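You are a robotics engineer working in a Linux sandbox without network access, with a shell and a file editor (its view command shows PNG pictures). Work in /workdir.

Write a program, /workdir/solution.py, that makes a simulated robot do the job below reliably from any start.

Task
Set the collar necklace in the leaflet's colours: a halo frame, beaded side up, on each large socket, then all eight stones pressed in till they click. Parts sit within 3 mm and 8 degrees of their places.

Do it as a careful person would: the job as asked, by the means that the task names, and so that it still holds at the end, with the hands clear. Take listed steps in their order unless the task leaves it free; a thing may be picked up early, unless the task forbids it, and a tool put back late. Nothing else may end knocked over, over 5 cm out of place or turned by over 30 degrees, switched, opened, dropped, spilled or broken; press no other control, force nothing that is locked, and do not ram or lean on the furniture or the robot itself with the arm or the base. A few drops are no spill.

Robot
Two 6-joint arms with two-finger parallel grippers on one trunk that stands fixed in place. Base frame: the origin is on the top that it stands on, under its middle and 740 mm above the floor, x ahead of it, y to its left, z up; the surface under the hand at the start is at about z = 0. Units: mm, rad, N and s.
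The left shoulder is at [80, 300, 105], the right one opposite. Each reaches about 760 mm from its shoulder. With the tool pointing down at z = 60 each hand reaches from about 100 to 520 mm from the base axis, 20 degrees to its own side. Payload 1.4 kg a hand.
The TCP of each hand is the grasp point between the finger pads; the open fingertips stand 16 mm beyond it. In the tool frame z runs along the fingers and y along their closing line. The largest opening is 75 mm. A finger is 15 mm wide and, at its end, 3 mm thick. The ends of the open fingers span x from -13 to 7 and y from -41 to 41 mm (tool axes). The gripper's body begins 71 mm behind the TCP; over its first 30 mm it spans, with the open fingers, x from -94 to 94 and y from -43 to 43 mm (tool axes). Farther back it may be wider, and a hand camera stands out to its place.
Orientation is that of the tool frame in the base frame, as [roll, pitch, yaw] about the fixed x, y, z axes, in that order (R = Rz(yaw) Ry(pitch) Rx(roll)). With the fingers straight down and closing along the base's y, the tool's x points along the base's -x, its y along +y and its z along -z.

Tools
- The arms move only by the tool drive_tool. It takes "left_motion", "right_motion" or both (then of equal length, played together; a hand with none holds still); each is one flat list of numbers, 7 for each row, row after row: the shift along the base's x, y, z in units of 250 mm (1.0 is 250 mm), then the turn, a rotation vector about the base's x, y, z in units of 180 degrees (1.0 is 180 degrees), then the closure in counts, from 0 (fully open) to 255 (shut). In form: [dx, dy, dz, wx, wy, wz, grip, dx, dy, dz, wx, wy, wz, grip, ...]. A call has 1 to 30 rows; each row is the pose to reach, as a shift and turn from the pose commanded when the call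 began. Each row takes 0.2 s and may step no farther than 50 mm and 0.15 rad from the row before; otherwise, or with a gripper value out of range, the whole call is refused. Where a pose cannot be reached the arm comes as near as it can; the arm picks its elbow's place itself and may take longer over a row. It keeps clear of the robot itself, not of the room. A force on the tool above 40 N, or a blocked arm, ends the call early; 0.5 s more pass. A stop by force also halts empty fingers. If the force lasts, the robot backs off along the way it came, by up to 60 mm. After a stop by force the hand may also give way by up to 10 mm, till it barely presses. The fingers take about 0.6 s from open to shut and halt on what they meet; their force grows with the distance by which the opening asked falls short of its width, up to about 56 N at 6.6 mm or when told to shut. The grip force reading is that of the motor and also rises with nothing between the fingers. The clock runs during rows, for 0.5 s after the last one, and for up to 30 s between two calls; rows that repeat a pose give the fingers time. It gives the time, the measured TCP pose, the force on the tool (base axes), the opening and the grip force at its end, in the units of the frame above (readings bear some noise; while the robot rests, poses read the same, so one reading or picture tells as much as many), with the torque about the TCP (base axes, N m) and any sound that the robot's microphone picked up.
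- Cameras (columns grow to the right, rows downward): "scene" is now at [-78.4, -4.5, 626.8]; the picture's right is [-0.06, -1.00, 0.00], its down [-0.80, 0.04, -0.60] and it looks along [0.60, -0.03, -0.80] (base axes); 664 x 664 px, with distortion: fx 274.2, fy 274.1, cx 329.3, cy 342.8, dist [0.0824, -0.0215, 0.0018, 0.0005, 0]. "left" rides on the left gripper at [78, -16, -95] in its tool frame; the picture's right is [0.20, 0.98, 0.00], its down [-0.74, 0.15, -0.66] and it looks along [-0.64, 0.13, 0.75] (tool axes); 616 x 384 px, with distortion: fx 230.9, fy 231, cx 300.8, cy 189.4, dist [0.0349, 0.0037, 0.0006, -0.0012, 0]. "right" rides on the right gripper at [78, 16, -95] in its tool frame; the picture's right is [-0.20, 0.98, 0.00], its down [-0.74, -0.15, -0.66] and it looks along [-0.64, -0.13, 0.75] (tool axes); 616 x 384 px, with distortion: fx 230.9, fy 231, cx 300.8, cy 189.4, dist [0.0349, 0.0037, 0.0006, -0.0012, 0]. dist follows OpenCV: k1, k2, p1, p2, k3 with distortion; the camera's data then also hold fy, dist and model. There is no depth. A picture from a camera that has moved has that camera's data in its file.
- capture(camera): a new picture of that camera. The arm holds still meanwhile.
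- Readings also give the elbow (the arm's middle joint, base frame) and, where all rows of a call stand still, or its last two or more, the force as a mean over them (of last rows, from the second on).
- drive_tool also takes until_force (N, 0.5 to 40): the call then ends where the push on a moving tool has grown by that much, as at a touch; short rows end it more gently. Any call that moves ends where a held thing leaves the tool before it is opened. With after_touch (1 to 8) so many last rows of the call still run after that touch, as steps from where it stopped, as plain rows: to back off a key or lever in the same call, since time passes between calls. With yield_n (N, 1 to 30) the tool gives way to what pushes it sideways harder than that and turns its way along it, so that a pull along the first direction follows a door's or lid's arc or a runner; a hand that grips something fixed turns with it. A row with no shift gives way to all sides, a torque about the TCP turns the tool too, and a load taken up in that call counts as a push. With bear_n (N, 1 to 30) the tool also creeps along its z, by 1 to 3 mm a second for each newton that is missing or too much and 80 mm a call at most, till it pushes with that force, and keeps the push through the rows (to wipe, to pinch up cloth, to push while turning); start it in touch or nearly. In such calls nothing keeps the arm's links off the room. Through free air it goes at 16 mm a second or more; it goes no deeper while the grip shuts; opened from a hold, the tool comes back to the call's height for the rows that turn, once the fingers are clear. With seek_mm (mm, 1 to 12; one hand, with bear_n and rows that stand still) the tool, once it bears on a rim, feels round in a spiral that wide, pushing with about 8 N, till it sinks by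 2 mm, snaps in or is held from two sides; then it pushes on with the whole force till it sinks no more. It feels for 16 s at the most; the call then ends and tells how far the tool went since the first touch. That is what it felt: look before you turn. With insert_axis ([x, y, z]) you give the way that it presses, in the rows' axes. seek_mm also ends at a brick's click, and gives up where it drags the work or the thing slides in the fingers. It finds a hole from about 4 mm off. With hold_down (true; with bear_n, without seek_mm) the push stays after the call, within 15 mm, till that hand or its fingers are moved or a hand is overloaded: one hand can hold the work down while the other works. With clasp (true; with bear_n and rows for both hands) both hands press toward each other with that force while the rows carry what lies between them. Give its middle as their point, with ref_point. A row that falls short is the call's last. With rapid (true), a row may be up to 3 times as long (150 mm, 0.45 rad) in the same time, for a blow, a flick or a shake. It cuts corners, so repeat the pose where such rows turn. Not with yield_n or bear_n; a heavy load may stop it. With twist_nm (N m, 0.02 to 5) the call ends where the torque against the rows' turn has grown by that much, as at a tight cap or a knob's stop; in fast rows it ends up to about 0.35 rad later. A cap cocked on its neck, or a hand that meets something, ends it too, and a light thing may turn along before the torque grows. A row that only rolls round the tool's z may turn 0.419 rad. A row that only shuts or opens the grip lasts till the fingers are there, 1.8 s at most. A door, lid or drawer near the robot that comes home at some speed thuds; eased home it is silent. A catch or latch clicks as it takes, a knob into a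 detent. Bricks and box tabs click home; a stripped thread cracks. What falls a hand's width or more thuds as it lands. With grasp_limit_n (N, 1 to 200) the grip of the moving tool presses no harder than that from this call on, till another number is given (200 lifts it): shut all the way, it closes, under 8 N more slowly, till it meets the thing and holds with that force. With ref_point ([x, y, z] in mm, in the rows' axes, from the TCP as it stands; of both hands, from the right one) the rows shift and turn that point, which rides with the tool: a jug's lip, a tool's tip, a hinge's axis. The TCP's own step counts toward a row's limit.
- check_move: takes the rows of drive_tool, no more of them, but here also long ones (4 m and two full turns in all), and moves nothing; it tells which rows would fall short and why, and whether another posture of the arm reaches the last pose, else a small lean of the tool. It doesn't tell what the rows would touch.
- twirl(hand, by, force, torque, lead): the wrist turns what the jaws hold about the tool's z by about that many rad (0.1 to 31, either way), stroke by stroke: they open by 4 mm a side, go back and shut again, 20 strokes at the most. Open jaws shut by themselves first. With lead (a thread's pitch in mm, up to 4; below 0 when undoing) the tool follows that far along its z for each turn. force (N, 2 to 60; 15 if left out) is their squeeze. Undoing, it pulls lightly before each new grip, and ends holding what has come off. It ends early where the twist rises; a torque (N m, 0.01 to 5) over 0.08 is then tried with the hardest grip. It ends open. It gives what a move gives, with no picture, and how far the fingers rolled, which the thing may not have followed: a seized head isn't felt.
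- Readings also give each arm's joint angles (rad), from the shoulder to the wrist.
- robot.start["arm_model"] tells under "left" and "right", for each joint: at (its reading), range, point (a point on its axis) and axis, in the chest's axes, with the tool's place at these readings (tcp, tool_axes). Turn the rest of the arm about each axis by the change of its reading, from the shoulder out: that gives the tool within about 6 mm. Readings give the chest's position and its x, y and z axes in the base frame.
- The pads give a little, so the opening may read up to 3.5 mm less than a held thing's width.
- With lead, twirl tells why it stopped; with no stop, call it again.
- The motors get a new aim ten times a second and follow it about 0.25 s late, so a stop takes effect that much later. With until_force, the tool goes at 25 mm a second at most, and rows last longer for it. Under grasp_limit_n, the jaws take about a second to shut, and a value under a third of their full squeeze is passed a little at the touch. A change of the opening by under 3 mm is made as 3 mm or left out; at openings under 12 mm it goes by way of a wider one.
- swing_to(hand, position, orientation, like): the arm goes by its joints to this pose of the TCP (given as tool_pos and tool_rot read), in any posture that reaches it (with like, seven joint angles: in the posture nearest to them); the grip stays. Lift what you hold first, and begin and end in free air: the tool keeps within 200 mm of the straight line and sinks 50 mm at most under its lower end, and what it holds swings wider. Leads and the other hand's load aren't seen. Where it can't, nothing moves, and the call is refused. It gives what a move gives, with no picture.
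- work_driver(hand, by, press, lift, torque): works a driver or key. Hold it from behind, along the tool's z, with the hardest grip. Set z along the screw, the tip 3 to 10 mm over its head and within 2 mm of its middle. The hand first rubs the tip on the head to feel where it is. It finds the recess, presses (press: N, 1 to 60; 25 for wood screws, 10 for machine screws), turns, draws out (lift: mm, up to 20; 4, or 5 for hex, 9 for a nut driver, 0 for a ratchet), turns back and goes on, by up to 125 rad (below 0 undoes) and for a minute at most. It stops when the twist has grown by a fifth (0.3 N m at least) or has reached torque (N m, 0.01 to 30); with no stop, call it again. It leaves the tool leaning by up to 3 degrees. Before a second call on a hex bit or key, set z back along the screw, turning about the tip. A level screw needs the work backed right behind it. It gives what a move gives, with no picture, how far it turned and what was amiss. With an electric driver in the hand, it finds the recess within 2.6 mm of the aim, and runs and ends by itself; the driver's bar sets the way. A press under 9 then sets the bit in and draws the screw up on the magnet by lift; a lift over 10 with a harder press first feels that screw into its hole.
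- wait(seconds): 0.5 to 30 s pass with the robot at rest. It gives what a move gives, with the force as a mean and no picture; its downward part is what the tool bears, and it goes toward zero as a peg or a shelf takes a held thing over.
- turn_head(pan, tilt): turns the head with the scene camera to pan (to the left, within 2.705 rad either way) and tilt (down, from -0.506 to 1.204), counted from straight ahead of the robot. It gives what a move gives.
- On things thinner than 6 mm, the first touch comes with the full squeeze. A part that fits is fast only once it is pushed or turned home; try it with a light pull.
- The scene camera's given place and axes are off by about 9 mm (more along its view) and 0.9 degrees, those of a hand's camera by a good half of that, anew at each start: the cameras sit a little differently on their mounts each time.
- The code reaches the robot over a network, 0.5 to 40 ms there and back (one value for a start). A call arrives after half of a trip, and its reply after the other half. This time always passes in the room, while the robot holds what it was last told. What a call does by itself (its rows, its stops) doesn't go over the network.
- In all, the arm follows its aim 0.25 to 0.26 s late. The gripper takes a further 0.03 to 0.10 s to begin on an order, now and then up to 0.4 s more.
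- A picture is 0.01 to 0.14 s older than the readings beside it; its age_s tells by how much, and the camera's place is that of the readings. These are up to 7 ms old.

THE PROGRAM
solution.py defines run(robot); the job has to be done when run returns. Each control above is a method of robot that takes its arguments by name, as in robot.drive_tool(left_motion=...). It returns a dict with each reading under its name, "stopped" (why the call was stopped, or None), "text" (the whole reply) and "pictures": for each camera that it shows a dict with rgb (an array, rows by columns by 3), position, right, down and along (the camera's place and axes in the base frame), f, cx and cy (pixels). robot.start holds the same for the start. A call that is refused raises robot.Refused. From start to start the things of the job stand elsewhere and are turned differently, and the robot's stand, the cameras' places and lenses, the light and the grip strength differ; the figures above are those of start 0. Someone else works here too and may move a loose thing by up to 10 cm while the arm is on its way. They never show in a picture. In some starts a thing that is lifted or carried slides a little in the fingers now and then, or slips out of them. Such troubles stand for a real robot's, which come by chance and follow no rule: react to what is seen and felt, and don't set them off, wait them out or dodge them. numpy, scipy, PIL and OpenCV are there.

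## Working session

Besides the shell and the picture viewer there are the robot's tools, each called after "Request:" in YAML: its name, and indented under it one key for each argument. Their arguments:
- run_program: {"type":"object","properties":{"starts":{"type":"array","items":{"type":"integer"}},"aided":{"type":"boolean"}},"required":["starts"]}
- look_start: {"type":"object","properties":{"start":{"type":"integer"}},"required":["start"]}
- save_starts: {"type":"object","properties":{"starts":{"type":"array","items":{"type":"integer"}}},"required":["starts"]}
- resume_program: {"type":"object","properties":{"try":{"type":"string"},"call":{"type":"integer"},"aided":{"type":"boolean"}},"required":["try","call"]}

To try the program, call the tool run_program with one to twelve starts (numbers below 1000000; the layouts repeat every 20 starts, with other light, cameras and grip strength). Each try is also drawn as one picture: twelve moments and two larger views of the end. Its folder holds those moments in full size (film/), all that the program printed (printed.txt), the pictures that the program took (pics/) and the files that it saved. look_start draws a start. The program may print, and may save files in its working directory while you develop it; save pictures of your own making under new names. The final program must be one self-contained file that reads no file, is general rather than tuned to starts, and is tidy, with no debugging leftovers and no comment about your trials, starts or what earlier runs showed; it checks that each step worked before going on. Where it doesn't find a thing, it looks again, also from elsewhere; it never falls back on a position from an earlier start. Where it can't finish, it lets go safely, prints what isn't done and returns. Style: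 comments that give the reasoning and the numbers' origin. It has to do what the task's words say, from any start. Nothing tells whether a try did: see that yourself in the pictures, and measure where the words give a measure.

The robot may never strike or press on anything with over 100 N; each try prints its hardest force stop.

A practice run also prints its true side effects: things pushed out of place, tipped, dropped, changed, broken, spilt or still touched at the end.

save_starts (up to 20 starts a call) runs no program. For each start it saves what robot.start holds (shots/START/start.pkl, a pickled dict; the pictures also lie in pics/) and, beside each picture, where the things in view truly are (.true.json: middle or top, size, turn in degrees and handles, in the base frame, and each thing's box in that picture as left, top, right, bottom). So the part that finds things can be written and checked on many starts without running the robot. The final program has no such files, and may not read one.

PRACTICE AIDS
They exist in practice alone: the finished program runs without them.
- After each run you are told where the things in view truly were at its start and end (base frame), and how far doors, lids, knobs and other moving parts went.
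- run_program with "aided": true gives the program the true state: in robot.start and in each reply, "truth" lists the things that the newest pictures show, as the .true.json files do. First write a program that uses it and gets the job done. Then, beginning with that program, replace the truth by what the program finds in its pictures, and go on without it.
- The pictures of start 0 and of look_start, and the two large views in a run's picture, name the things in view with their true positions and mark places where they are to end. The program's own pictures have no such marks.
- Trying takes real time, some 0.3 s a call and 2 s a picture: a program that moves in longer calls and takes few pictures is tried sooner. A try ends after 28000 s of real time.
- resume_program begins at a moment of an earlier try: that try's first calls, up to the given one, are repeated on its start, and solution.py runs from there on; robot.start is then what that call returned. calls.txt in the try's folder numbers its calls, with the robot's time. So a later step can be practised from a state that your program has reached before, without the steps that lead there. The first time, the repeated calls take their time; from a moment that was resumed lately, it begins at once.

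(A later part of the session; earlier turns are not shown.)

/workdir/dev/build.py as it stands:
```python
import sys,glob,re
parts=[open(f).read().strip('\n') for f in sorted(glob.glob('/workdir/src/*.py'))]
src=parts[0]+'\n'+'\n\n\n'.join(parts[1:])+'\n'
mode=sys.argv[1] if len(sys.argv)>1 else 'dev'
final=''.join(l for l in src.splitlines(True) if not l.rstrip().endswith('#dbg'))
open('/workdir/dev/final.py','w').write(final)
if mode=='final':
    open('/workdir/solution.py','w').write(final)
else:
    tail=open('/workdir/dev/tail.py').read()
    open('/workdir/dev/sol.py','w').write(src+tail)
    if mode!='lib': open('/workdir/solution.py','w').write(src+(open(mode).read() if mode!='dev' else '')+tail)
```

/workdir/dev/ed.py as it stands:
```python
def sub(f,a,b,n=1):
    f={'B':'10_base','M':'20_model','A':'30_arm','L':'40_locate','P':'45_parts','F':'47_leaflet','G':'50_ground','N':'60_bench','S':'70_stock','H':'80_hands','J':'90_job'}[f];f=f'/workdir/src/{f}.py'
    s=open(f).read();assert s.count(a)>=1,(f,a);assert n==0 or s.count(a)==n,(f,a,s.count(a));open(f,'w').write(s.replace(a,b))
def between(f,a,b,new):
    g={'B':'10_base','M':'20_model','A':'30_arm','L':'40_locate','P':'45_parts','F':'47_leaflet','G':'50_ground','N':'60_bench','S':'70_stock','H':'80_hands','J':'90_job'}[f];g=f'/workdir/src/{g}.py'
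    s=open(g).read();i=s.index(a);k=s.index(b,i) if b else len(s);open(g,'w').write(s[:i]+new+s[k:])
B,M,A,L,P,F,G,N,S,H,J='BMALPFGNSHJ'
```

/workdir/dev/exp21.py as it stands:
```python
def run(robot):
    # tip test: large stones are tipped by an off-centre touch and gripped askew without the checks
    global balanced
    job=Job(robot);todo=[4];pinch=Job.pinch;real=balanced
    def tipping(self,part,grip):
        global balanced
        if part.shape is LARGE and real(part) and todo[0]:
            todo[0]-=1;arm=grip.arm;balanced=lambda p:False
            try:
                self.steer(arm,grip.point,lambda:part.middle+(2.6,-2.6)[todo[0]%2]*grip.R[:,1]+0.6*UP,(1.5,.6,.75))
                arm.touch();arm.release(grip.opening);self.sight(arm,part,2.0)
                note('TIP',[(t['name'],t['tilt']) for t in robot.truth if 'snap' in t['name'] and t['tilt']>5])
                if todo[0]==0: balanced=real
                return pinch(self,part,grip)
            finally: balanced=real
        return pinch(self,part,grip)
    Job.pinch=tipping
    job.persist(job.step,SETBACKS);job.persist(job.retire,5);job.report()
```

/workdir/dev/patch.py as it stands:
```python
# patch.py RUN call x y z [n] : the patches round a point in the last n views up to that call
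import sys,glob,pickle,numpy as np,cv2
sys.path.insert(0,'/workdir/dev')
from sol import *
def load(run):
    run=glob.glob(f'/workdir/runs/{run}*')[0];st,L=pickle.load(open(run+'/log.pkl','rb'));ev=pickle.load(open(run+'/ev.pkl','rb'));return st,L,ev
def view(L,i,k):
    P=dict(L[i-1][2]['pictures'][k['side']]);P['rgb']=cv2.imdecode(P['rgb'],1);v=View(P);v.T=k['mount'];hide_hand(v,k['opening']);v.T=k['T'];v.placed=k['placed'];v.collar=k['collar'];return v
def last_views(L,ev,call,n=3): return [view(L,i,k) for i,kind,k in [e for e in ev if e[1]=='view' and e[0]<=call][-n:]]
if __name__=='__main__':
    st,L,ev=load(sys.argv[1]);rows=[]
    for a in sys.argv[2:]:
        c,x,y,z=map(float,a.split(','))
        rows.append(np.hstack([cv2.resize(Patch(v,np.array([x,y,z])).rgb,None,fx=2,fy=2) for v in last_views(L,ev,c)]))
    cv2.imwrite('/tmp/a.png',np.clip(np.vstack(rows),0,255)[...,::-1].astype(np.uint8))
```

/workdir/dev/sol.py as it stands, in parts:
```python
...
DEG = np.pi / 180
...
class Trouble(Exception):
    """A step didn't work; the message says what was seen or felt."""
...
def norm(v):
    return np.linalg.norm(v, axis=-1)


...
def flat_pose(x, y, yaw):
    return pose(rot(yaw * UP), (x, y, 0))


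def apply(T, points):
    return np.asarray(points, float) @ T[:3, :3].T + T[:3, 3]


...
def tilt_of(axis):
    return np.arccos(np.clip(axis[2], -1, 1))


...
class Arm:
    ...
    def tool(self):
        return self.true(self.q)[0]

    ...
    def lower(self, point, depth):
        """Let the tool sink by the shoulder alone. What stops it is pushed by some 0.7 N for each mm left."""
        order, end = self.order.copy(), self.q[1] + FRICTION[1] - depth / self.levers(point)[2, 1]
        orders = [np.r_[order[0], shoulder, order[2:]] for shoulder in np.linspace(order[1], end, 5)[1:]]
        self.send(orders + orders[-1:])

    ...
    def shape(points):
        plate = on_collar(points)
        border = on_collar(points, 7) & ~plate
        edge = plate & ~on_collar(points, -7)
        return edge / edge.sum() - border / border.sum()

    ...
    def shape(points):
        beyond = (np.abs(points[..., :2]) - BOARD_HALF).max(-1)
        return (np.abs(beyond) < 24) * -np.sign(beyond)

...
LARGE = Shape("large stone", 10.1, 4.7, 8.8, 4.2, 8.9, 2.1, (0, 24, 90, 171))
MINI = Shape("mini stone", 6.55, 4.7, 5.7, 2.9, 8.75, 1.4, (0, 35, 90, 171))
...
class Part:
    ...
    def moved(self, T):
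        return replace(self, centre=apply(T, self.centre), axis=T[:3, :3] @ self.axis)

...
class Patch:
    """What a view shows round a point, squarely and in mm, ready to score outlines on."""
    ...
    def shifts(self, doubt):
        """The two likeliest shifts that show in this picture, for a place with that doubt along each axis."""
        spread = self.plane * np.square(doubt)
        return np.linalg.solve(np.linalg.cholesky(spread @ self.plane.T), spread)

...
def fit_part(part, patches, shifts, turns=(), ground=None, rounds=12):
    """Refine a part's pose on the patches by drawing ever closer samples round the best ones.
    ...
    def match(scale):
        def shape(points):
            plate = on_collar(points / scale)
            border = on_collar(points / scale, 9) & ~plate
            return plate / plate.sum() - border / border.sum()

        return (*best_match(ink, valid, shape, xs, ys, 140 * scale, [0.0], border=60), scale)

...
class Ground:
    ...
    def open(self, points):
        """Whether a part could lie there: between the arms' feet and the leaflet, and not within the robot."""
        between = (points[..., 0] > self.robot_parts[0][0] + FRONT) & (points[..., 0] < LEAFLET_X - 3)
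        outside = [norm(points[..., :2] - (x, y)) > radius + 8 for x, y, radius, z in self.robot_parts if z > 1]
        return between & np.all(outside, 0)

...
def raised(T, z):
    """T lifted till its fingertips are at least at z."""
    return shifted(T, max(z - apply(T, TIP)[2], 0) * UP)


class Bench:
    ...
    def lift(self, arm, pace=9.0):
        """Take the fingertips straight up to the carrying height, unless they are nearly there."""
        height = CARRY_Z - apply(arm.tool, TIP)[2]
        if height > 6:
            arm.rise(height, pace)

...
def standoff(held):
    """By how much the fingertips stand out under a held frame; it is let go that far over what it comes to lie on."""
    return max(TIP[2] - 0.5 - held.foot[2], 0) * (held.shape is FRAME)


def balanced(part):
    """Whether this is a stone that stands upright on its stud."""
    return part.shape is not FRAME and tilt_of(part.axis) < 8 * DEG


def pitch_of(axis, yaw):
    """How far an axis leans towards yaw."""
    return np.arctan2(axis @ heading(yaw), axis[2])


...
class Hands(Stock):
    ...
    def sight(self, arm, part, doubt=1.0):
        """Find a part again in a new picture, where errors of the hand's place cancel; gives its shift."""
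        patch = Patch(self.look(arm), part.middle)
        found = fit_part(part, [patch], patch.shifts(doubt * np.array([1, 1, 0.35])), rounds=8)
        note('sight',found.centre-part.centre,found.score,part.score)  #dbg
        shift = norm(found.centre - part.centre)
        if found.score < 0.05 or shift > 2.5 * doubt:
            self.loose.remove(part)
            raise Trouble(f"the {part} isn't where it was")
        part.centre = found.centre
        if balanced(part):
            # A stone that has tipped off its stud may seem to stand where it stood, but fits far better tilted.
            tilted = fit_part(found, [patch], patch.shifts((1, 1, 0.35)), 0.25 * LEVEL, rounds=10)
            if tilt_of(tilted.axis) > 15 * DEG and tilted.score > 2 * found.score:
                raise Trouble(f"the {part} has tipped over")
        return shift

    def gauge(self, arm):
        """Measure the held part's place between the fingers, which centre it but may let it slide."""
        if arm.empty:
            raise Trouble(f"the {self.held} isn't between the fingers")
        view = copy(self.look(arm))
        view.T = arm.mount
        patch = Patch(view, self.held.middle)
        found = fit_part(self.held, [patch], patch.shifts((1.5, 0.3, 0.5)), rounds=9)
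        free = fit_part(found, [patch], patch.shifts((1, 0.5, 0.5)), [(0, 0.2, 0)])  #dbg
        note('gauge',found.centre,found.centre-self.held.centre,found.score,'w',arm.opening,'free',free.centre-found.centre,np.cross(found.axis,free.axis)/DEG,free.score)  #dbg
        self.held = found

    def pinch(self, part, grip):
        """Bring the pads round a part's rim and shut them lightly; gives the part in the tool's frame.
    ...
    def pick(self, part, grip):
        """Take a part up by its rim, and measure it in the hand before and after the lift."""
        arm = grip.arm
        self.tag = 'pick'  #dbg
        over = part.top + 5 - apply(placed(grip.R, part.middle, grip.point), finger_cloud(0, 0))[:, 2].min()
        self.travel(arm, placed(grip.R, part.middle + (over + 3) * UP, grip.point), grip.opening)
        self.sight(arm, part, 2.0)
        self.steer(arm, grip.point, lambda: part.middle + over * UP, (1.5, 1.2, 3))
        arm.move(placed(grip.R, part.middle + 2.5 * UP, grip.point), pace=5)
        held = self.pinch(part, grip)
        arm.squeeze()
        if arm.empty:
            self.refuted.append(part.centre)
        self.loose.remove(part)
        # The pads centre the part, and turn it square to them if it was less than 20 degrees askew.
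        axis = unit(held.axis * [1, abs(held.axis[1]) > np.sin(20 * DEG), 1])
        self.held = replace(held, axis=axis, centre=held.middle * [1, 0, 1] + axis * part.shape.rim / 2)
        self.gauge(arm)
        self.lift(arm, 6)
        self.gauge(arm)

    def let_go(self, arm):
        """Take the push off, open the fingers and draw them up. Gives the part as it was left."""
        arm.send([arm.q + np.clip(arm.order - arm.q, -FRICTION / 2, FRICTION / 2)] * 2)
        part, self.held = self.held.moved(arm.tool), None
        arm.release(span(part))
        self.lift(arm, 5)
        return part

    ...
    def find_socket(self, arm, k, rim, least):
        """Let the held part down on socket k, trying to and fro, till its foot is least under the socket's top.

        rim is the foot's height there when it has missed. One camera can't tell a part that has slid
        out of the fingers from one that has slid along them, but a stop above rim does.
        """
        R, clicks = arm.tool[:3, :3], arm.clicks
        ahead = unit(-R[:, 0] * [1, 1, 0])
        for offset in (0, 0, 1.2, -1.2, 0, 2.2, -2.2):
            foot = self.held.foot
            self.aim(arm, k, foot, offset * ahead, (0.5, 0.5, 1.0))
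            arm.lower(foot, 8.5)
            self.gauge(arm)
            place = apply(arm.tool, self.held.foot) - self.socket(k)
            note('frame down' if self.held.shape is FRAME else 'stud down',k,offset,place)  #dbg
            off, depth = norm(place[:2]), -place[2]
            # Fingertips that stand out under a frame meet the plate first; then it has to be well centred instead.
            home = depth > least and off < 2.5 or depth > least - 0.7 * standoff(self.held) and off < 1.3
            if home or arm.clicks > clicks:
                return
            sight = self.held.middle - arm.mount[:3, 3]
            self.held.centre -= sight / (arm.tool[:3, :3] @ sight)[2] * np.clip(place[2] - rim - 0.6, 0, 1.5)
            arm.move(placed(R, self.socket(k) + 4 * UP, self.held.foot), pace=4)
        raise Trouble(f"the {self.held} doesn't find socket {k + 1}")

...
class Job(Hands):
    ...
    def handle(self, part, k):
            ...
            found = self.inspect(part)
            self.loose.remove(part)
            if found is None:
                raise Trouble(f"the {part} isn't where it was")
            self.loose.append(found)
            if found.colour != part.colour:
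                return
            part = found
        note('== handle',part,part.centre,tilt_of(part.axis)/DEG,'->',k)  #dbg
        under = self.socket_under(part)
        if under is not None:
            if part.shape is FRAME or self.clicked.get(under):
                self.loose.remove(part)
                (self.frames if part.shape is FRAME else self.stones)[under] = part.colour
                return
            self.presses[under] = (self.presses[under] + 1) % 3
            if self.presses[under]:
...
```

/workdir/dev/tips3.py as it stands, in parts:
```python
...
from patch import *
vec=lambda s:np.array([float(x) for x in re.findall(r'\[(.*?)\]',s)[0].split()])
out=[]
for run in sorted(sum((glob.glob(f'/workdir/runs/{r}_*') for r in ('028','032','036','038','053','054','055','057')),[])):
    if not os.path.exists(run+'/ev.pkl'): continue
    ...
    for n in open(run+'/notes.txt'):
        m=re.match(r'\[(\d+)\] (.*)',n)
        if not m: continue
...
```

```bash
cd /workdir && grep -h "TIP\|!!\|follow\|blocked" runs/058_*/notes.txt | cut -c1-200; python3 dev/brief.py 058_start432 | cut -c1-330;  python3 dev/brief.py 058_start431 | grep '!!' | cut -c1-330; python3 dev/brief.py 058_start434 | grep -A2 '!!' | cut -c1-430
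```

```text
[122] TIP []
[356] follow 4.49 4.43 False None
[380] TIP [('teal snap stone', 24)]
[393] follow 130.53 79.22 True stopped in row 7 (left hand): the held thing left the tool; the commanded pose is now the measured one
[393] !!  the left hand ends 79 mm short of its goal; stopped in row 7 (left hand): the held thing left the tool; the commanded pose is now the measured one
[478] TIP []
[544] TIP []
[8] follow 409.28 8.19 True None
[121] follow 491.04 9.24 True None
[384] TIP [('white mini snap', 35)]
[448] TIP []
[508] TIP [('white mini snap', 35)]
[594] TIP [('pink snap stone', 23)]
[650] follow 4.71 6.69 False None
[651] follow 9.42 8.87 False None
[652] follow 8.81 9.12 False None
[653] blocked 9.50 [2.3, 2.3, 2.7]
[653] !!  the right hand meets something 9.5 mm over its aim
[655] !!  the right hand ends 2 mm short of its goal; stopped in row 2 (right hand): the held thing left the tool; the commanded pose is now the measured one
[666] follow 99.92 8.08 True None
[737] !!  the overturned large stone isn't where it was
[1176] blocked 1.88 [-2.6, 0.8, 0.9]
[1188] blocked 2.31 [0.7, 0.3, -0.7]
[1188] !!  the right hand meets something 2.3 mm over its aim
[1241] !!  the red mini stone isn't where it was
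[1311] !!  the white mini stone isn't where it was
[118] TIP []
[475] TIP []
[579] TIP []
[632] TIP [('purple snap stone', 23)]
[633] !!  the purple large stone has tipped over
[710] !!  the purple large stone isn't where it was
[964] follow 221.31 9.12 True None
[153] TIP [('white mini snap', 90)]
[390] TIP [('white mini snap', 90)]
[477] TIP [('pink snap stone', 24), ('white mini snap', 90)]
[573] !!  the pink large stone doesn't find socket 2
[652] TIP [('white mini snap', 90)]
## 058_start432

128 gold frame [-36.02 190.96 17.5] 0.00 -> 0 g0.43(left,-45,0,1.2,1.8,9) h[0.46 -0.35 13.96] f157[-0.32 0.12 -3.17]
162 black frame [20.05 191.06 17.5] 0.00 -> 1 g0.57(left,-60,0,1.2,1.8,9) h[0.75 0.08 14.33] f193[-0.58 0.73 -3.6]
198 gold frame [20.03 135.19 17.5] 0.00 -> 2 g0.80(left,-55,0,1.2,1.8,9) h[0.67 0.23 14.1] SL216[-0.73, -0.34] f234[-0.37 -0.48 -3.79]
239 black frame [20.12 -134.86 17.5] 0.00 -> 3 g0.61(right,55,0,1.2,1.8,9) h[1.04 -0.09 14.34] SL264[-0.53, -0.12] SL273[0.58, 0.09] f273[-0.36 -1.35 -3.39]
278 gold frame [20.1 -191.07 17.5] 0.00 -> 4 g0.53(right,60,0,1.2,1.8,9) h[-0.35 -0.12 13.14] SL297[1.08, -0.43] SL300[-0.12, 0.8] SL314[-0.59, -0.2] f314[0.4 -0.33 -2.35]
352 tealL [-226.64 140.54 8.9] 0.00 -> 0 g1.56(left,-50,0,1.2,1.4,9) h[1.35 0.15 12.94] s410[-0.39 0.29 -2.87] SNAP18
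427 pinkL [82.11 45.5 16.9] 0.00 -> 1 g0.86(right,-45,0,1.2,1.4,9) h[1.21 0.17 13.55] s477[-0.62 -0.4 -2.25] SNAP18
490 purpleL [70.05 -207.1 16.9] 0.00 -> 2 g0.45(right,70,0,1.2,1.4,9) h[-0.13 0.22 13.28] SL522[0.64, -0.57] s532[-0.25 -0.34 -2.68] SNAP18
559 pinkL [-112.1 -182.93 16.9] 0.00 -> 3 g1.39(right,-10,0,1.2,1.4,9) h[-0.05 -0.32 13.86] SL610[0.29, 0.61] SL624[0.53, 0.01] s624[-0.4 -0.46 -0.5] s636[0.88 0.44 -0.49] SL649[1.14, -0.12] s649[0.39 0.43 0.01] !!653 the right hand meets something 9.5 mm over its aim SET [10. -10. 8.] 0.18 0.00 !!655 the right hand ends 2 mm sh
689 overturnedL [-62.43 -20.93 13.4] 164.36 -> None g14.15(right,95,-44,1.2,2.6,9) h[3.93 0.91 15.88] SET [80. -200. 8.] 123.42 88.42 SL722[0.57, -0.18] !!737 the overturned large stone isn't where it was
761 overturnedL [82.52 -215.2 12.42] 171.00 -> None g14.68(right,75,31,1.2,2.2,9) h[0.48 -0.16 17.3] SET [0. 0. 8.] -143.40 95.40 SL780[-0.97, 0.03]
802 pinkL [0.74 -0.54 18.91] 88.86 -> 3 g6.31(right,-40,31,1.2,2.6,9) h[-0.3 0.48 13.41] SET [60. -190. 8.] -57.98 9.98
835 pinkL [61.14 -191.77 16.9] 0.00 -> 3 g0.73(right,60,0,1.2,1.4,9) h[0.28 0.16 13.46] s863[-0.33 -0.42 -2.91] SNAP18
876 tealL [13.58 52.91 16.9] 0.00 -> 4 g0.59(right,25,0,1.2,1.4,9) h[0.09 -0.22 12.49] s908[-0.58 -0.88 -2.14] SNAP18
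931 whiteM [-129.13 161.45 15.95] 35.00 -> 5 g2.82(left,30,0,1.2,2.2,9) h[0.49 -0.18 13.56] SET [-100. 80. 8.] -34.70 4.70 SL968[1.87, -0.04]
985 whiteM [-98.69 81.29 15.13] 89.26 -> 5 g7.15(left,30,31,1.2,2.6,9) h[-0.92 0.53 13.01] SET [-100. 80. 8.] -57.93 37.93 SL1010[-0.68, -0.33]
1032 whiteM [-99.06 80.22 15.95] 35.00 -> 5 g1.65(left,-30,10,1.2,2.0,9) h[0.15 0.12 12.3] SET [-100. 80. 8.] -24.51 0.00
1071 whiteM [-100.55 80.58 16.75] 0.00 -> 5 g0.90(left,-60,0,1.2,1.4,9) h[1.69 0.22 12.27] s1112[0.31 0.16 -2.65] SNAP18
1148 redM [-159.85 -190.22 7.97] 35.00 -> 6 g9.89(right,110,31,3.5,1.0,5) !!1188 the right hand meets something 2.3 mm over its aim
1219 redM [-161.31 -191.73 7.96] 35.00 -> 6 g9.52(right,-10,0,1.2,1.7,9) !!1241 the red mini stone isn't where it was
1274 whiteM [40.38 -49.83 16.75] 0.00 -> 7 g0.44(right,25,0,1.2,1.4,9) !!1311 the white mini stone isn't where it was
1334 whiteM [36.11 -51.66 15.97] 35.00 -> 7 g2.00(right,-5,-20,1.2,1.8,9) h[-0.63 -0.04 13.09] SL1349[-0.58, 0.07] SET [-60. -90. 8.] 15.45 5.45
1367 whiteM [-61.96 -91.08 16.75] 0.00 -> 7 g0.54(right,45,0,1.2,1.4,9) h[1.03 0.51 14.14] s1397[-0.97 -1.18 -1.1] SL1403[0.54, -1.11] s1403[-0.06 -0.77 -2.52] SNAP12
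1435 redM [-160.59 -190.68 7.97] 35.00 -> 6 g9.70(right,100,10,1.2,2.0,5) h[1.22 -0.02 13.61] SET [80. -190. 8.] -24.32 0.00 SL1474[1.55, -0.33]
1489 redM [77.73 -189.03 15.95] 35.00 -> 6 g2.00(right,50,0,1.2,2.2,9) h[4.56 0.03 12.86] SET [10. -20. 8.] 34.79 3.79
1525 redM [7.74 -20.93 16.75] 0.00 -> 6 g1.04(right,65,0,1.2,1.4,9) h[1.29 0.02 12.72] s1562[-0.2 0.1 -2.65] SNAP18
351 tealL [126.21 71.22 16.9] 0.00 -> 0 g0.59(left,-85,0,1.2,1.4,9) h[0.86 -0.72 14.37] SL392[-0.82, -0.78] !!393 the left hand ends 79 mm short of its goal; stopped in row 7 (left hand): the held thing left the tool; the commanded pose is now the measured one
436 pinkL [-129.68 181.94 16.9] 0.00 -> 1 g0.98(right,-30,0,1.2,1.4,9) h[-0.49 -0.46 13.54] SL494[0.91, -0.21] SL505[-0.59, -0.2] s505[1.48 0.5 -1.15] s515[0.29 0.6 -1.23] SL525[0.53, -0.15] s525[0.9 0.67 -1.2] s536[-0.59 -0.59 -0.98] s547[0.89 0.23 -0.93] SL560[0.8, 0.33] s560[1.42 1.04 -1.23] s572[-1.98 -1.08 -1.33] !!573 the pink large stone doesn't find socket 2 SET [20. -10. 8.] 0.18 0.18 SL578[-1.38, 0.24]
593 pinkL [15.73 -13.15 16.98] 24.00 -> 1 g1.20(right,50,0,1.2,2.0,9) h[2.44 -0.1 12.28] SET [10. 0. 8.] 24.63 0.00
626 pinkL [9.45 -0.64 16.9] 0.00 -> 1 g0.79(right,10,0,1.2,1.4,9) h[0.91 0.05 13.76] SL677[0.3, -0.73] s683[-0.91 -0.28 -2.5] SNAP18
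```

```bash
cd /workdir && cat > dev/tips4.py <<'EOF'
# askew holds: free fit at each gauge of a stone
import sys,re,os;sys.path.insert(0,'/workdir/dev')
from patch import *
vec=lambda s:np.array([float(x) for x in re.findall(r'\[(.*?)\]',s)[0].split()])
out=[]
for run in sorted(sum((glob.glob(f'/workdir/runs/{r}_*') for r in sys.argv[1:]),[])):
    if not os.path.exists(run+'/ev.pkl'): continue
    st,L,ev=load(run.split('/')[-1]);views={i:k for i,kind,k in ev if kind=='view'}
    for n in open(run+'/notes.txt'):
        m=re.match(r'\[(\d+)\] (.*)',n)
        if not m: continue
        i,t=int(m[1]),m[2]
        if t.startswith('== handle'): g=0;t0=float(t[t.find(']')+1:].split()[0])
        if t.startswith('gauge') and i in views and views[i]['held']:
            g+=1;k=views[i];d=dict(k['held'])
            if d['shape']=='frame': continue
            d['shape']=LARGE if 'large' in d['shape'] else MINI;part=replace(Part(**d),centre=vec(t))
            v=view(L,i,k);tool=v.T@np.linalg.inv(k['mount']);v.T=k['mount'];P=Patch(v,part.middle)
            found=fit_part(part,[P],P.shifts((.5,0.3,0.3)),rounds=7)
            free=fit_part(found,[P],P.shifts((1,1,.5)),0.25*found.across,rounds=10)
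            b=[x for x in st.get('truth',[]) if 'board' in x['name']];c=[x for x in L[i-1][2].get('truth') or [] if 'snap' in x['name']]
            tt=None
            if b and c:
                B=flat_pose(*b[0]['centre'][:2],(b[0]['yaw']+90)*DEG);p=apply(B@tool,part.middle);x=min(c,key=lambda x:norm(x['centre']-p))
                if norm(x['centre']-p)<9: tt=round(x['tilt']-tilt_of(tool[:3,:3]@part.axis)/DEG)
            out.append((tt,part.colour,round(t0),g,round(float(found.score),2),round(np.arccos(min(free.axis@found.axis,1))/DEG),round(float(free.score/max(found.score,.05)),2),round(k['opening']-2*part.shape.radius,1),run.split('/')[-1],i))
pickle.dump(out,open('/tmp/tips4.pkl','wb'));print(len(out))
for o in sorted(out,key=lambda o:-o[6]):
    if o[2]<8 and (abs(o[0] or 0)>12 or o[5]>13 and o[6]>1.6): print(*o)
EOF
timeout 570 python3 dev/tips4.py 036 038 053 054 055 057 058 | head -90
```

```text
1854
26 teal 0 2 0.04 25 8.35 -3.0 054_start423 1280
27 teal 0 1 0.05 29 7.26 -3.0 054_start423 1278
25 pink 0 1 0.02 20 7.18 -1.8 054_start421 890
26 pink 0 2 0.05 27 6.95 -1.6 058_start434 487
26 pink 0 4 0.06 32 6.73 -2.6 058_start432 624
23 pink 0 2 0.06 28 6.37 -1.8 036_start291 650
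26 pink 0 6 0.02 25 5.98 -1.6 058_start434 525
26 pink 0 10 -0.02 27 5.67 -1.6 058_start434 572
27 pink 0 5 0.07 36 5.34 -2.8 058_start432 636
27 pink 0 3 -0.04 28 5.29 -1.6 058_start434 494
26 pink 0 4 0.02 32 5.27 -1.6 058_start434 505
26 pink 0 9 -0.0 29 5.2 -1.6 058_start434 560
26 pink 0 5 -0.01 26 4.85 -1.6 058_start434 515
29 pink 0 6 0.07 31 4.82 -2.9 058_start432 649
23 pink 0 1 0.08 26 4.75 -1.8 036_start291 648
25 pink 0 2 0.04 26 4.67 -1.8 054_start421 892
26 pink 0 7 -0.06 30 4.62 -1.6 058_start434 536
26 pink 0 11 0.06 29 4.4 -1.6 058_start434 578
24 pink 0 4 0.03 28 4.32 -1.8 054_start421 902
26 pink 0 8 0.07 30 4.19 -1.6 058_start434 547
40 white 0 3 0.04 35 4.01 -2.4 038_start296 894
26 pink 0 1 0.1 22 3.84 -1.6 058_start434 485
43 white 0 6 0.07 36 3.69 -2.6 038_start296 925
27 teal 0 1 0.08 26 3.31 -2.8 058_start431 390
24 pink 0 3 0.1 15 3.23 -1.8 036_start291 656
24 pink 0 5 0.11 24 3.02 -2.2 036_start291 677
9 teal 3 4 0.16 16 2.89 -1.9 036_start283 760
41 white 0 4 0.09 22 2.76 -2.4 038_start296 903
23 pink 0 2 0.18 25 2.59 -2.4 058_start432 603
28 teal 0 2 0.12 25 2.57 -2.8 058_start431 392
23 pink 0 6 0.13 16 2.53 -2.2 036_start291 687
24 pink 0 1 0.14 17 2.5 -2.4 058_start432 601
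0 white 0 4 0.1 27 2.48 -1.3 038_start292 983
1 teal 0 1 0.12 14 2.37 -1.7 053_start417 197
41 white 0 2 0.1 32 2.36 -2.4 038_start296 891
26 pink 0 9 0.13 12 2.35 -2.2 036_start291 732
41 white 0 1 0.13 20 2.27 -2.2 038_start296 889
25 pink 0 3 0.08 9 2.26 -1.8 054_start421 898
42 white 0 5 0.12 20 2.25 -2.4 038_start296 911
44 white 0 9 0.12 21 2.25 -2.6 038_start296 959
43 white 0 7 0.11 22 2.16 -2.6 038_start296 937
26 pink 0 3 0.16 24 2.08 -2.5 058_start432 610
24 pink 0 4 0.17 17 1.95 -2.2 036_start291 663
24 pink 0 7 0.18 16 1.94 -1.8 036_start291 705
0 white 0 3 0.12 15 1.88 -1.4 054_start423 1597
4 pink 0 4 0.21 14 1.85 -1.7 053_start405 632
23 pink 0 8 0.2 17 1.8 -1.8 036_start291 716
9 teal 3 3 0.18 14 1.79 -1.9 036_start283 753
26 pink 0 11 0.21 20 1.78 -2.2 036_start291 749
46 white 0 11 0.16 35 1.78 -2.6 038_start296 978
6 red 0 1 0.11 17 1.77 -1.5 038_start292 919
43 white 0 10 0.13 16 1.73 -2.6 038_start296 972
0 red 0 1 0.16 17 1.73 -1.6 053_start412 995
34 white 0 1 0.13 21 1.72 -0.9 036_start285 1173
4 red 0 4 0.1 17 1.71 -1.3 038_start292 937
5 red 0 1 0.17 18 1.71 -1.4 038_start298 946
26 pink 0 10 0.21 17 1.7 -2.2 036_start291 743
2 white 0 2 0.18 14 1.7 -1.3 038_start296 1476
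9 pink 6 4 0.18 14 1.69 -1.5 036_start285 933
0 white 0 4 0.17 24 1.66 -1.5 054_start422 1744
0 red 0 4 0.13 19 1.62 -1.4 053_start412 1015
34 white 0 2 0.14 23 1.57 -0.9 036_start285 1175
43 white 0 8 0.15 23 1.48 -2.6 038_start296 944
34 white 0 4 0.06 4 1.45 -0.9 036_start285 1187
34 white 0 3 0.11 6 1.39 -0.9 036_start285 1178
```

```bash
cd /workdir && python3 - <<'EOF'
import pickle
out=pickle.load(open('/tmp/tips4.pkl','rb'))
sel=[o for o in out if o[2]>=8 and o[3]==3]
print(len(sel),len([o for o in out if o[2]<8]))
for o in sorted(sel,key=lambda o:-o[6]):
    if abs(o[0] or 0)>12 or o[5]>15 and o[6]>2: print(*o)
EOF
```

```text
121 1486
34 red 35 3 0.15 33 3.44 -1.4 058_start432 1474
20 white 35 3 0.1 19 2.83 -1.3 053_start417 246
17 white 73 3 0.13 4 2.42 -1.3 038_start296 1380
18 red 9 3 0.19 20 2.36 -0.9 036_start282 223
15 teal 24 3 0.15 16 2.23 -1.6 038_start310 419
-1 white 35 3 0.17 30 2.13 -1.3 038_start295 916
93 white 35 3 0.05 9 2.04 -3.0 058_start432 968
0 white 35 3 0.2 20 2.03 -1.4 055_start424 943
45 white 90 3 0.15 7 1.59 -2.8 038_start296 1045
20 white 74 3 0.11 4 1.48 -1.4 038_start310 186
88 white 90 3 0.36 3 1.24 -1.3 053_start416 689
-37 None 171 3 0.2 9 1.21 -3.5 054_start421 1598
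21 red 35 3 0.39 14 1.2 -0.8 053_start417 2007
-13 None 171 3 0.28 3 1.02 -1.3 053_start416 734
15 white 76 3 0.35 8 0.98 -1.1 055_start425 285
```

```bash
cd /workdir && cat > /tmp/e4.py <<'EOF'
import sys;sys.path.insert(0,'/workdir/dev')
from ed import *
between(H,"        if balanced(part):\n            # A stone that has tipped","        return shift",'''        if balanced(part) and tipped(found, patch):
            raise Trouble(f"the {part} has tipped over")
''')
sub(H,'''def pitch_of(axis, yaw):''','''def tipped(stone, patch):
    """The stone's true pose if it has tipped off its stud, which tilts it by 24 degrees at least; else None.

    Its outline still passes for an upright one's, but fits far better once it may tilt.
    """
    free = fit_part(stone, [patch], patch.shifts((1, 1, 0.5)), 0.25 * stone.across, rounds=10)
    return free if free.axis @ stone.axis < np.cos(15 * DEG) and free.score > 2 * max(stone.score, 0.05) else None


def pitch_of(axis, yaw):''')
sub(H,"def gauge(self, arm):","def gauge(self, arm, strict=True):")
sub(H,'''        self.held = found

''','''        askew = strict and balanced(found.moved(arm.tool)) and tipped(found, patch)
        self.held = askew or found
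        if askew:
            raise Trouble(f"the {found} sits askew between the fingers")

''')
sub(H,'''        self.gauge(arm)
        self.lift(arm, 6)
''','''        try:
            self.gauge(arm)
        except Trouble:
            # A stone that is held askew would slip out on the way; here it can't fall.
            self.let_go(arm)
            raise
        self.lift(arm, 6)
''')
sub(H,'''        self.gauge(arm)
        # A stone that has turned''','''        self.gauge(arm, strict=False)
        # A stone that has turned''')
sub(H,'''            arm.lower(foot, 8.5)
            self.gauge(arm)
''','''            arm.lower(foot, 8.5)
            if arm.clicks > clicks:
                return
            self.gauge(arm)
''')
sub(H,'''            home = depth > least and off < 2.5 or depth > least - 0.7 * standoff(self.held) and off < 1.3
            if home or arm.clicks > clicks:
''','''            if depth > least and off < 2.5 or depth > least - 0.7 * standoff(self.held) and off < 1.3:
''')
sub(H,"    return free if free.axis","    return free if free.axis")
EOF
python3 /tmp/e4.py && python3 dev/build.py dev && python3 dev/lint.py | tail -3; grep -n "" runs/058_start432/notes.txt | sed -n '/\[64[0-9]\]/,/\[668\]/p' | cut -c1-220 | head -40
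```

```text
Job unused [] set()
undefined self top
2517 lines []
310:[647] steer 10 [ 0.51  0.27 -0.29]
311:[649] gauge [ 1.68 -0.03 14.14] [ 1.14 -0.12  0.03] 0.08 w 17.30 free [-0.87  0.52  0.  ] [0.  8.8 0. ] 0.12
312:[649] stud down 3 1.20 [0.39 0.43 0.01]
313:[650] follow 4.71 6.69 False None
314:[651] follow 9.42 8.87 False None
315:[652] follow 8.81 9.12 False None
316:[653] blocked 9.50 [2.3, 2.3, 2.7]
317:[653] !!  the right hand meets something 9.5 mm over its aim
318:[654] down [ 10. -10.   8.] 0.18 0.00
319:[655] !!  the right hand ends 2 mm short of its goal; stopped in row 2 (right hand): the held thing left the tool; the commanded pose is now the measured one
320:[658] eased 0.00 0.10
321:[659] travel right [36.07 24.45 55.  ] depth -21.51 0
322:[661] travel right [ 26.19 -78.44  55.  ] depth -22.09 0
323:[663] travel right [-93.81 -78.44  55.  ] depth -10.47 0
324:[665] travel right [-84.6   19.34  55.  ] depth -11.06 0
325:[666] follow 99.92 8.08 True None
326:[667] travel right [-43.68 -15.8   55.  ] depth -20.55 0
327:[669] candidate teal large stone [13.74 52.58 16.9 ] 0.00 0.86 3
328:[669] pale 1.00 72
329:[669] candidate white mini stone [ 39.75 -49.87  16.75] 0.00 0.66 2
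330:[669] pale 1.00 108
331:[669] pale 0.93 144
332:[669] pale 0.98 108
333:[669] pale 0.97 144
334:[669] pale 1.00 108
335:[669] pale 1.00 72
336:[669] candidate overturned mini stone [-69.43 -18.5   13.36] 118.31 0.32 2
337:[669] pale 0.89 36
338:[669] candidate overturned large stone [68.71 37.05 16.44] 140.25 0.60 1
339:[669] pale 1.00 108
340:[669] pale 0.00 36
341:[669] pale 0.00 36
342:[669] pale 0.00 36
343:[669] pale 0.53 144
344:[669] pale 0.00 108
345:[669] pale 0.58 72
346:[669] candidate white mini stone [-140.36  -73.07   18.55] 90.00 0.24 2
347:[669] pale 0.04 72
348:[669] pale 0.33 108
349:[669] pale 0.27 108
```

```bash
cd /workdir && python3 - <<'EOF'
import sys;sys.path.insert(0,'/workdir/dev')
from patch import *
st,L,ev=load('058_start432')
for i in range(646,657):
    n,k,r=L[i-1]
    print(i,n,r.get('right_tool_pos'),r.get('right_grip_width'),r.get('right_contact_force'),np.round(np.array(k['right_motion'][-7:-4])*250,1) if 'right_motion' in k else '',[(t['centre'],t['tilt']) for t in r.get('truth',[]) if t['name'].startswith('pink') and t['centre'][1]<-60])
EOF
```

```text
646 drive_tool [273.7, -85.1, 38.0] 17.3 [-0.4, 0.0, 0.5] [ 0.4  0.4 -0.1] [([275.0, -87.0, 22.0], 29)]
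647 capture None None None  [([275.0, -87.0, 22.0], 29)]
648 drive_tool [273.9, -84.6, 35.7] 17.3 [-3.5, -2.2, 4.6] [ -2.7  -2.6 -14.9] [([275.0, -87.0, 21.0], 29)]
649 capture None None None  [([275.0, -87.0, 21.0], 29)]
650 drive_tool [274.3, -84.1, 46.9] 5.3 [-1.4, 0.1, 2.3] [ 2.2  0.3 19.3] [([277.0, -88.0, 24.0], 109)]
651 drive_tool [273.8, -83.5, 46.3] 5.2 [3.8, 3.2, 10.9] [ -4.1  -1.1 -13. ] [([277.0, -88.0, 24.0], 109)]
652 drive_tool [273.4, -83.2, 46.3] 5.2 [3.1, 4.1, 9.5] [-0.6  0.5  0.1] [([277.0, -88.0, 24.0], 109)]
653 drive_tool [273.8, -83.7, 47.2] 5.2 [2.3, 2.3, 2.7] [ 2.3  3.  13.9] [([277.0, -88.0, 24.0], 109)]
654 drive_tool [273.6, -83.6, 47.3] 5.2 [1.1, 2.4, 0.7] [ 0.3 -0.6  0.7] [([277.0, -88.0, 24.0], 108)]
655 drive_tool [271.6, -84.2, 54.1] 0.0 [0.1, 0.0, 0.2] [ 0.7  0.7 12.6] [([255.0, -72.0, 15.0], 163)]
656 drive_tool [271.6, -84.2, 54.2] 0.0 [-0.3, 1.1, -0.4] [0. 0. 0.] [([255.0, -72.0, 15.0], 163)]
```

```bash
cd /workdir && sed -i 's/todo=\[4\]/todo=[7]/; s/if todo\[0\]==0: balanced=real/pass/; s/(2.6,-2.6)/(3.2,-3.2)/' dev/exp21.py && python3 dev/build.py dev/exp21.py
```

```text
(no output)
```

Request:
run_program:
  starts: [435,436,437,438]
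  aided: true

```text
start 435: the program ran to its end; ended at 2018 s after 1462 calls; force stops 0; side effects: none; picture: runs/059_start435/film.png
truly, at the start (base frame, mm): gold halo frame middle [387.0, 83.0, 17.0], turned -90.0 degrees; black halo frame middle [387.0, 139.0, 17.0], turned -90.0 degrees; gold halo frame middle [387.0, -243.0, 17.0], turned -90.0 degrees; black halo frame middle [387.0, -187.0, 17.0], turned -90.0 degrees; gold halo frame middle [331.0, 139.0, 17.0], turned -90.0 degrees; teal snap stone middle [345.0, 1.0, 17.0], turned 5.0 degrees; pink snap stone middle [393.0, -17.0, 15.0], turned 7.0 degrees; purple snap stone middle [387.0, -136.0, 15.0], turned 169.0 degrees; pink snap stone middle [192.0, -3.0, 7.0], turned -157.0 degrees; teal snap stone middle [321.0, 235.0, 7.0], turned 27.0 degrees; white mini snap middle [297.0, -122.0, 14.0], turned -67.0 degrees; red mini snap middle [151.0, -143.0, 6.0], turned 65.0 degrees; white mini snap middle [430.0, -113.0, 14.0], turned -116.0 degrees; necklace project board middle [367.0, -52.0, 9.0], turned -90.0 degrees; collar necklace middle [363.0, -52.0, 11.0], turned -90.0 degrees; necklace leaflet middle [637.0, -52.0, 133.0], turned -90.0 degrees
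truly, at the end (base frame, mm): gold halo frame middle [316.0, -51.0, 12.0], turned -91.0 degrees; black halo frame middle [325.0, -13.0, 12.0], turned 4.0 degrees; gold halo frame middle [349.0, -118.0, 12.0], turned -159.0 degrees; black halo frame middle [324.0, -88.0, 12.0], turned -52.0 degrees; gold halo frame middle [350.0, 16.0, 12.0], turned -69.0 degrees; teal snap stone middle [349.0, -118.0, 17.0], turned -5.0 degrees; pink snap stone middle [325.0, -13.0, 17.0], turned -71.0 degrees; purple snap stone middle [316.0, -50.0, 17.0], turned 151.0 degrees; pink snap stone middle [324.0, -88.0, 17.0], turned -4.0 degrees; teal snap stone middle [351.0, 16.0, 17.0], turned 56.0 degrees; white mini snap middle [288.0, -12.0, 16.0], turned -32.0 degrees; red mini snap middle [281.0, -50.0, 16.0], turned 10.0 degrees; white mini snap middle [287.0, -88.0, 16.0], turned 167.0 degrees; collar necklace middle [364.0, -51.0, 11.0], turned -91.0 degrees; necklace project board middle [367.0, -52.0, 9.0], turned -90.0 degrees
Setback: the right hand can't reach where it should go.
Setback: the right hand can't reach where it should go.
Setback: the right hand can't reach where it should go.
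Setback: the right hand can't reach where it should go.
Setback: the right hand can't reach where it should go.
Setback: the gold frame doesn't lie on socket 1.
Setback: the pink large stone sits askew between the fingers.
Setback: the fingers are 5.6 mm apart, so they don't hold the purple large stone by its rim.
Setback: the white mini stone isn't where it was.
All five frames are laid and all eight stones have clicked.
calls 1462 real s 1639 cpu 226

start 436: the program ran to its end; ended at 1921 s after 1383 calls; force stops 0; side effects: none; picture: runs/059_start436/film.png
truly, at the start (base frame, mm): gold halo frame middle [387.0, -17.0, 17.0], turned -90.0 degrees; black halo frame middle [387.0, 39.0, 17.0], turned -90.0 degrees; gold halo frame middle [387.0, -343.0, 17.0], turned -90.0 degrees; black halo frame middle [387.0, -287.0, 17.0], turned -90.0 degrees; gold halo frame middle [331.0, 39.0, 17.0], turned -90.0 degrees; teal snap stone middle [476.0, -286.0, 15.0], turned -8.0 degrees; pink snap stone middle [444.0, -22.0, 15.0], turned -151.0 degrees; purple snap stone middle [427.0, -236.0, 15.0], turned -18.0 degrees; pink snap stone middle [274.0, -37.0, 15.0], turned 178.0 degrees; teal snap stone middle [211.0, -244.0, 7.0], turned -71.0 degrees; white mini snap middle [260.0, -117.0, 14.0], turned -112.0 degrees; red mini snap middle [305.0, -31.0, 14.0], turned -115.0 degrees; white mini snap middle [495.0, -117.0, 14.0], turned -63.0 degrees; necklace project board middle [367.0, -152.0, 9.0], turned -90.0 degrees; collar necklace middle [363.0, -152.0, 11.0], turned -90.0 degrees; necklace leaflet middle [637.0, -152.0, 133.0], turned -90.0 degrees
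truly, at the end (base frame, mm): gold halo frame middle [313.0, -152.0, 12.0], turned -3.0 degrees; black halo frame middle [321.0, -114.0, 12.0], turned 2.0 degrees; gold halo frame middle [346.0, -219.0, 12.0], turned -143.0 degrees; black halo frame middle [321.0, -190.0, 12.0], turned -83.0 degrees; gold halo frame middle [346.0, -85.0, 12.0], turned -32.0 degrees; teal snap stone middle [346.0, -219.0, 17.0], turned -68.0 degrees; pink snap stone middle [321.0, -114.0, 17.0], turned -77.0 degrees; purple snap stone middle [312.0, -152.0, 17.0], turned -105.0 degrees; pink snap stone middle [321.0, -190.0, 17.0], turned -154.0 degrees; teal snap stone middle [346.0, -85.0, 17.0], turned -77.0 degrees; white mini snap middle [284.0, -114.0, 16.0], turned -87.0 degrees; red mini snap middle [277.0, -152.0, 16.0], turned 108.0 degrees; white mini snap middle [284.0, -190.0, 16.0], turned 63.0 degrees; collar necklace middle [361.0, -152.0, 11.0], turned -90.0 degrees; necklace project board middle [367.0, -152.0, 9.0], turned -90.0 degrees; necklace leaflet middle [637.0, -152.0, 133.0], turned -90.0 degrees
Setback: the teal large stone isn't where it was.
Setback: the purple large stone isn't where it was.
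Setback: the purple large stone sits askew between the fingers.
Setback: the purple large stone isn't where it was.
Setback: the right hand stays 3.2 mm off its aim.
All five frames are laid and all eight stones have clicked.
calls 1383 real s 1641 cpu 222

start 437: the program ran to its end; ended at 2030 s after 1955 calls; force stops 0; side effects: none; picture: runs/059_start437/film.png
truly, at the start (base frame, mm): gold halo frame middle [287.0, 33.0, 17.0], turned -90.0 degrees; black halo frame middle [287.0, 89.0, 17.0], turned -90.0 degrees; gold halo frame middle [287.0, -293.0, 17.0], turned -90.0 degrees; black halo frame middle [287.0, -237.0, 17.0], turned -90.0 degrees; gold halo frame middle [231.0, 89.0, 17.0], turned -90.0 degrees; teal snap stone middle [337.0, -302.0, 15.0], turned 149.0 degrees; pink snap stone middle [269.0, -22.0, 15.0], turned 65.0 degrees; purple snap stone middle [410.0, -64.0, 19.0], turned 59.0 degrees; pink snap stone middle [131.0, -101.0, 15.0], turned -96.0 degrees; teal snap stone middle [197.0, -130.0, 17.0], turned 40.0 degrees; white mini snap middle [217.0, -83.0, 15.0], turned 120.0 degrees; red mini snap middle [114.0, -207.0, 5.0], turned 65.0 degrees; white mini snap middle [291.0, -149.0, 14.0], turned 31.0 degrees; necklace leaflet middle [537.0, -102.0, 133.0], turned -90.0 degrees; necklace project board middle [267.0, -102.0, 9.0], turned -90.0 degrees; collar necklace middle [263.0, -102.0, 11.0], turned -90.0 degrees
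truly, at the end (base frame, mm): gold halo frame middle [214.0, -101.0, 12.0], turned -93.0 degrees; black halo frame middle [223.0, -63.0, 12.0], turned -98.0 degrees; gold halo frame middle [248.0, -168.0, 12.0], turned -47.0 degrees; black halo frame middle [223.0, -138.0, 12.0], turned -63.0 degrees; gold halo frame middle [248.0, -33.0, 12.0], turned -93.0 degrees; teal snap stone middle [248.0, -168.0, 17.0], turned 139.0 degrees; pink snap stone middle [223.0, -138.0, 17.0], turned 108.0 degrees; purple snap stone middle [214.0, -100.0, 17.0], turned 66.0 degrees; pink snap stone middle [224.0, -63.0, 17.0], turned -73.0 degrees; teal snap stone middle [249.0, -34.0, 17.0], turned 1.0 degrees; white mini snap middle [186.0, -62.0, 16.0], turned 84.0 degrees; red mini snap middle [179.0, -100.0, 16.0], turned -115.0 degrees; white mini snap middle [186.0, -139.0, 16.0], turned 35.0 degrees; collar necklace middle [263.0, -101.0, 11.0], turned -90.0 degrees; necklace project board middle [267.0, -102.0, 9.0], turned -90.0 degrees; necklace leaflet middle [541.0, -100.0, 133.0], turned -89.0 degrees
Setback: the pink large stone sits askew between the fingers.
Setback: the purple large stone isn't where it was.
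Setback: the purple large stone sits askew between the fingers.
All five frames are laid and all eight stones have clicked.
calls 1955 real s 1678 cpu 248

start 438: the program ran to its end; ended at 2258 s after 1630 calls; force stops 0; side effects: none; picture: runs/059_start438/film.png
truly, at the start (base frame, mm): gold halo frame middle [387.0, 83.0, 17.0], turned -90.0 degrees; black halo frame middle [387.0, 139.0, 17.0], turned -90.0 degrees; gold halo frame middle [387.0, -243.0, 17.0], turned -90.0 degrees; black halo frame middle [387.0, -187.0, 17.0], turned -90.0 degrees; gold halo frame middle [331.0, 139.0, 17.0], turned -90.0 degrees; teal snap stone middle [428.0, -98.0, 16.0], turned -177.0 degrees; pink snap stone middle [473.0, -125.0, 15.0], turned -71.0 degrees; purple snap stone middle [392.0, -1.0, 15.0], turned 125.0 degrees; pink snap stone middle [216.0, 157.0, 9.0], turned 88.0 degrees; teal snap stone middle [307.0, -18.0, 17.0], turned 168.0 degrees; white mini snap middle [318.0, 230.0, 6.0], turned -168.0 degrees; red mini snap middle [162.0, -237.0, 6.0], turned 30.0 degrees; necklace project board middle [367.0, -52.0, 9.0], turned -90.0 degrees; collar necklace middle [363.0, -52.0, 11.0], turned -90.0 degrees; necklace leaflet middle [637.0, -52.0, 133.0], turned -90.0 degrees
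truly, at the end (base frame, mm): gold halo frame middle [312.0, -50.0, 12.0], turned -89.0 degrees; black halo frame middle [321.0, -12.0, 12.0], turned -34.0 degrees; gold halo frame middle [346.0, -116.0, 12.0], turned -145.0 degrees; black halo frame middle [321.0, -87.0, 12.0], turned -87.0 degrees; gold halo frame middle [346.0, 18.0, 12.0], turned -91.0 degrees; teal snap stone middle [345.0, 18.0, 17.0], turned 28.0 degrees; pink snap stone middle [321.0, -87.0, 17.0], turned -167.0 degrees; purple snap stone middle [312.0, -50.0, 17.0], turned 127.0 degrees; pink snap stone middle [320.0, -12.0, 17.0], turned 109.0 degrees; teal snap stone middle [346.0, -117.0, 17.0], turned -126.0 degrees; white mini snap middle [283.0, -11.0, 16.0], turned -154.0 degrees; red mini snap middle [277.0, -50.0, 16.0], turned 19.0 degrees; white mini snap middle [283.0, -88.0, 16.0], turned 55.0 degrees; collar necklace middle [360.0, -49.0, 11.0], turned -90.0 degrees; necklace project board middle [367.0, -52.0, 9.0], turned -90.0 degrees
Setback: the teal large stone sits askew between the fingers.
Setback: the teal large stone isn't where it was.
Setback: the pink large stone sits askew between the fingers.
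Setback: the purple large stone isn't where it was.
Setback: the right hand meets something 2.5 mm over its aim.
Setback: the red mini stone has moved at the touch.
Setback: the white mini stone isn't where it was.
All five frames are laid and all eight stones have clicked.
calls 1630 real s 1852 cpu 262
```

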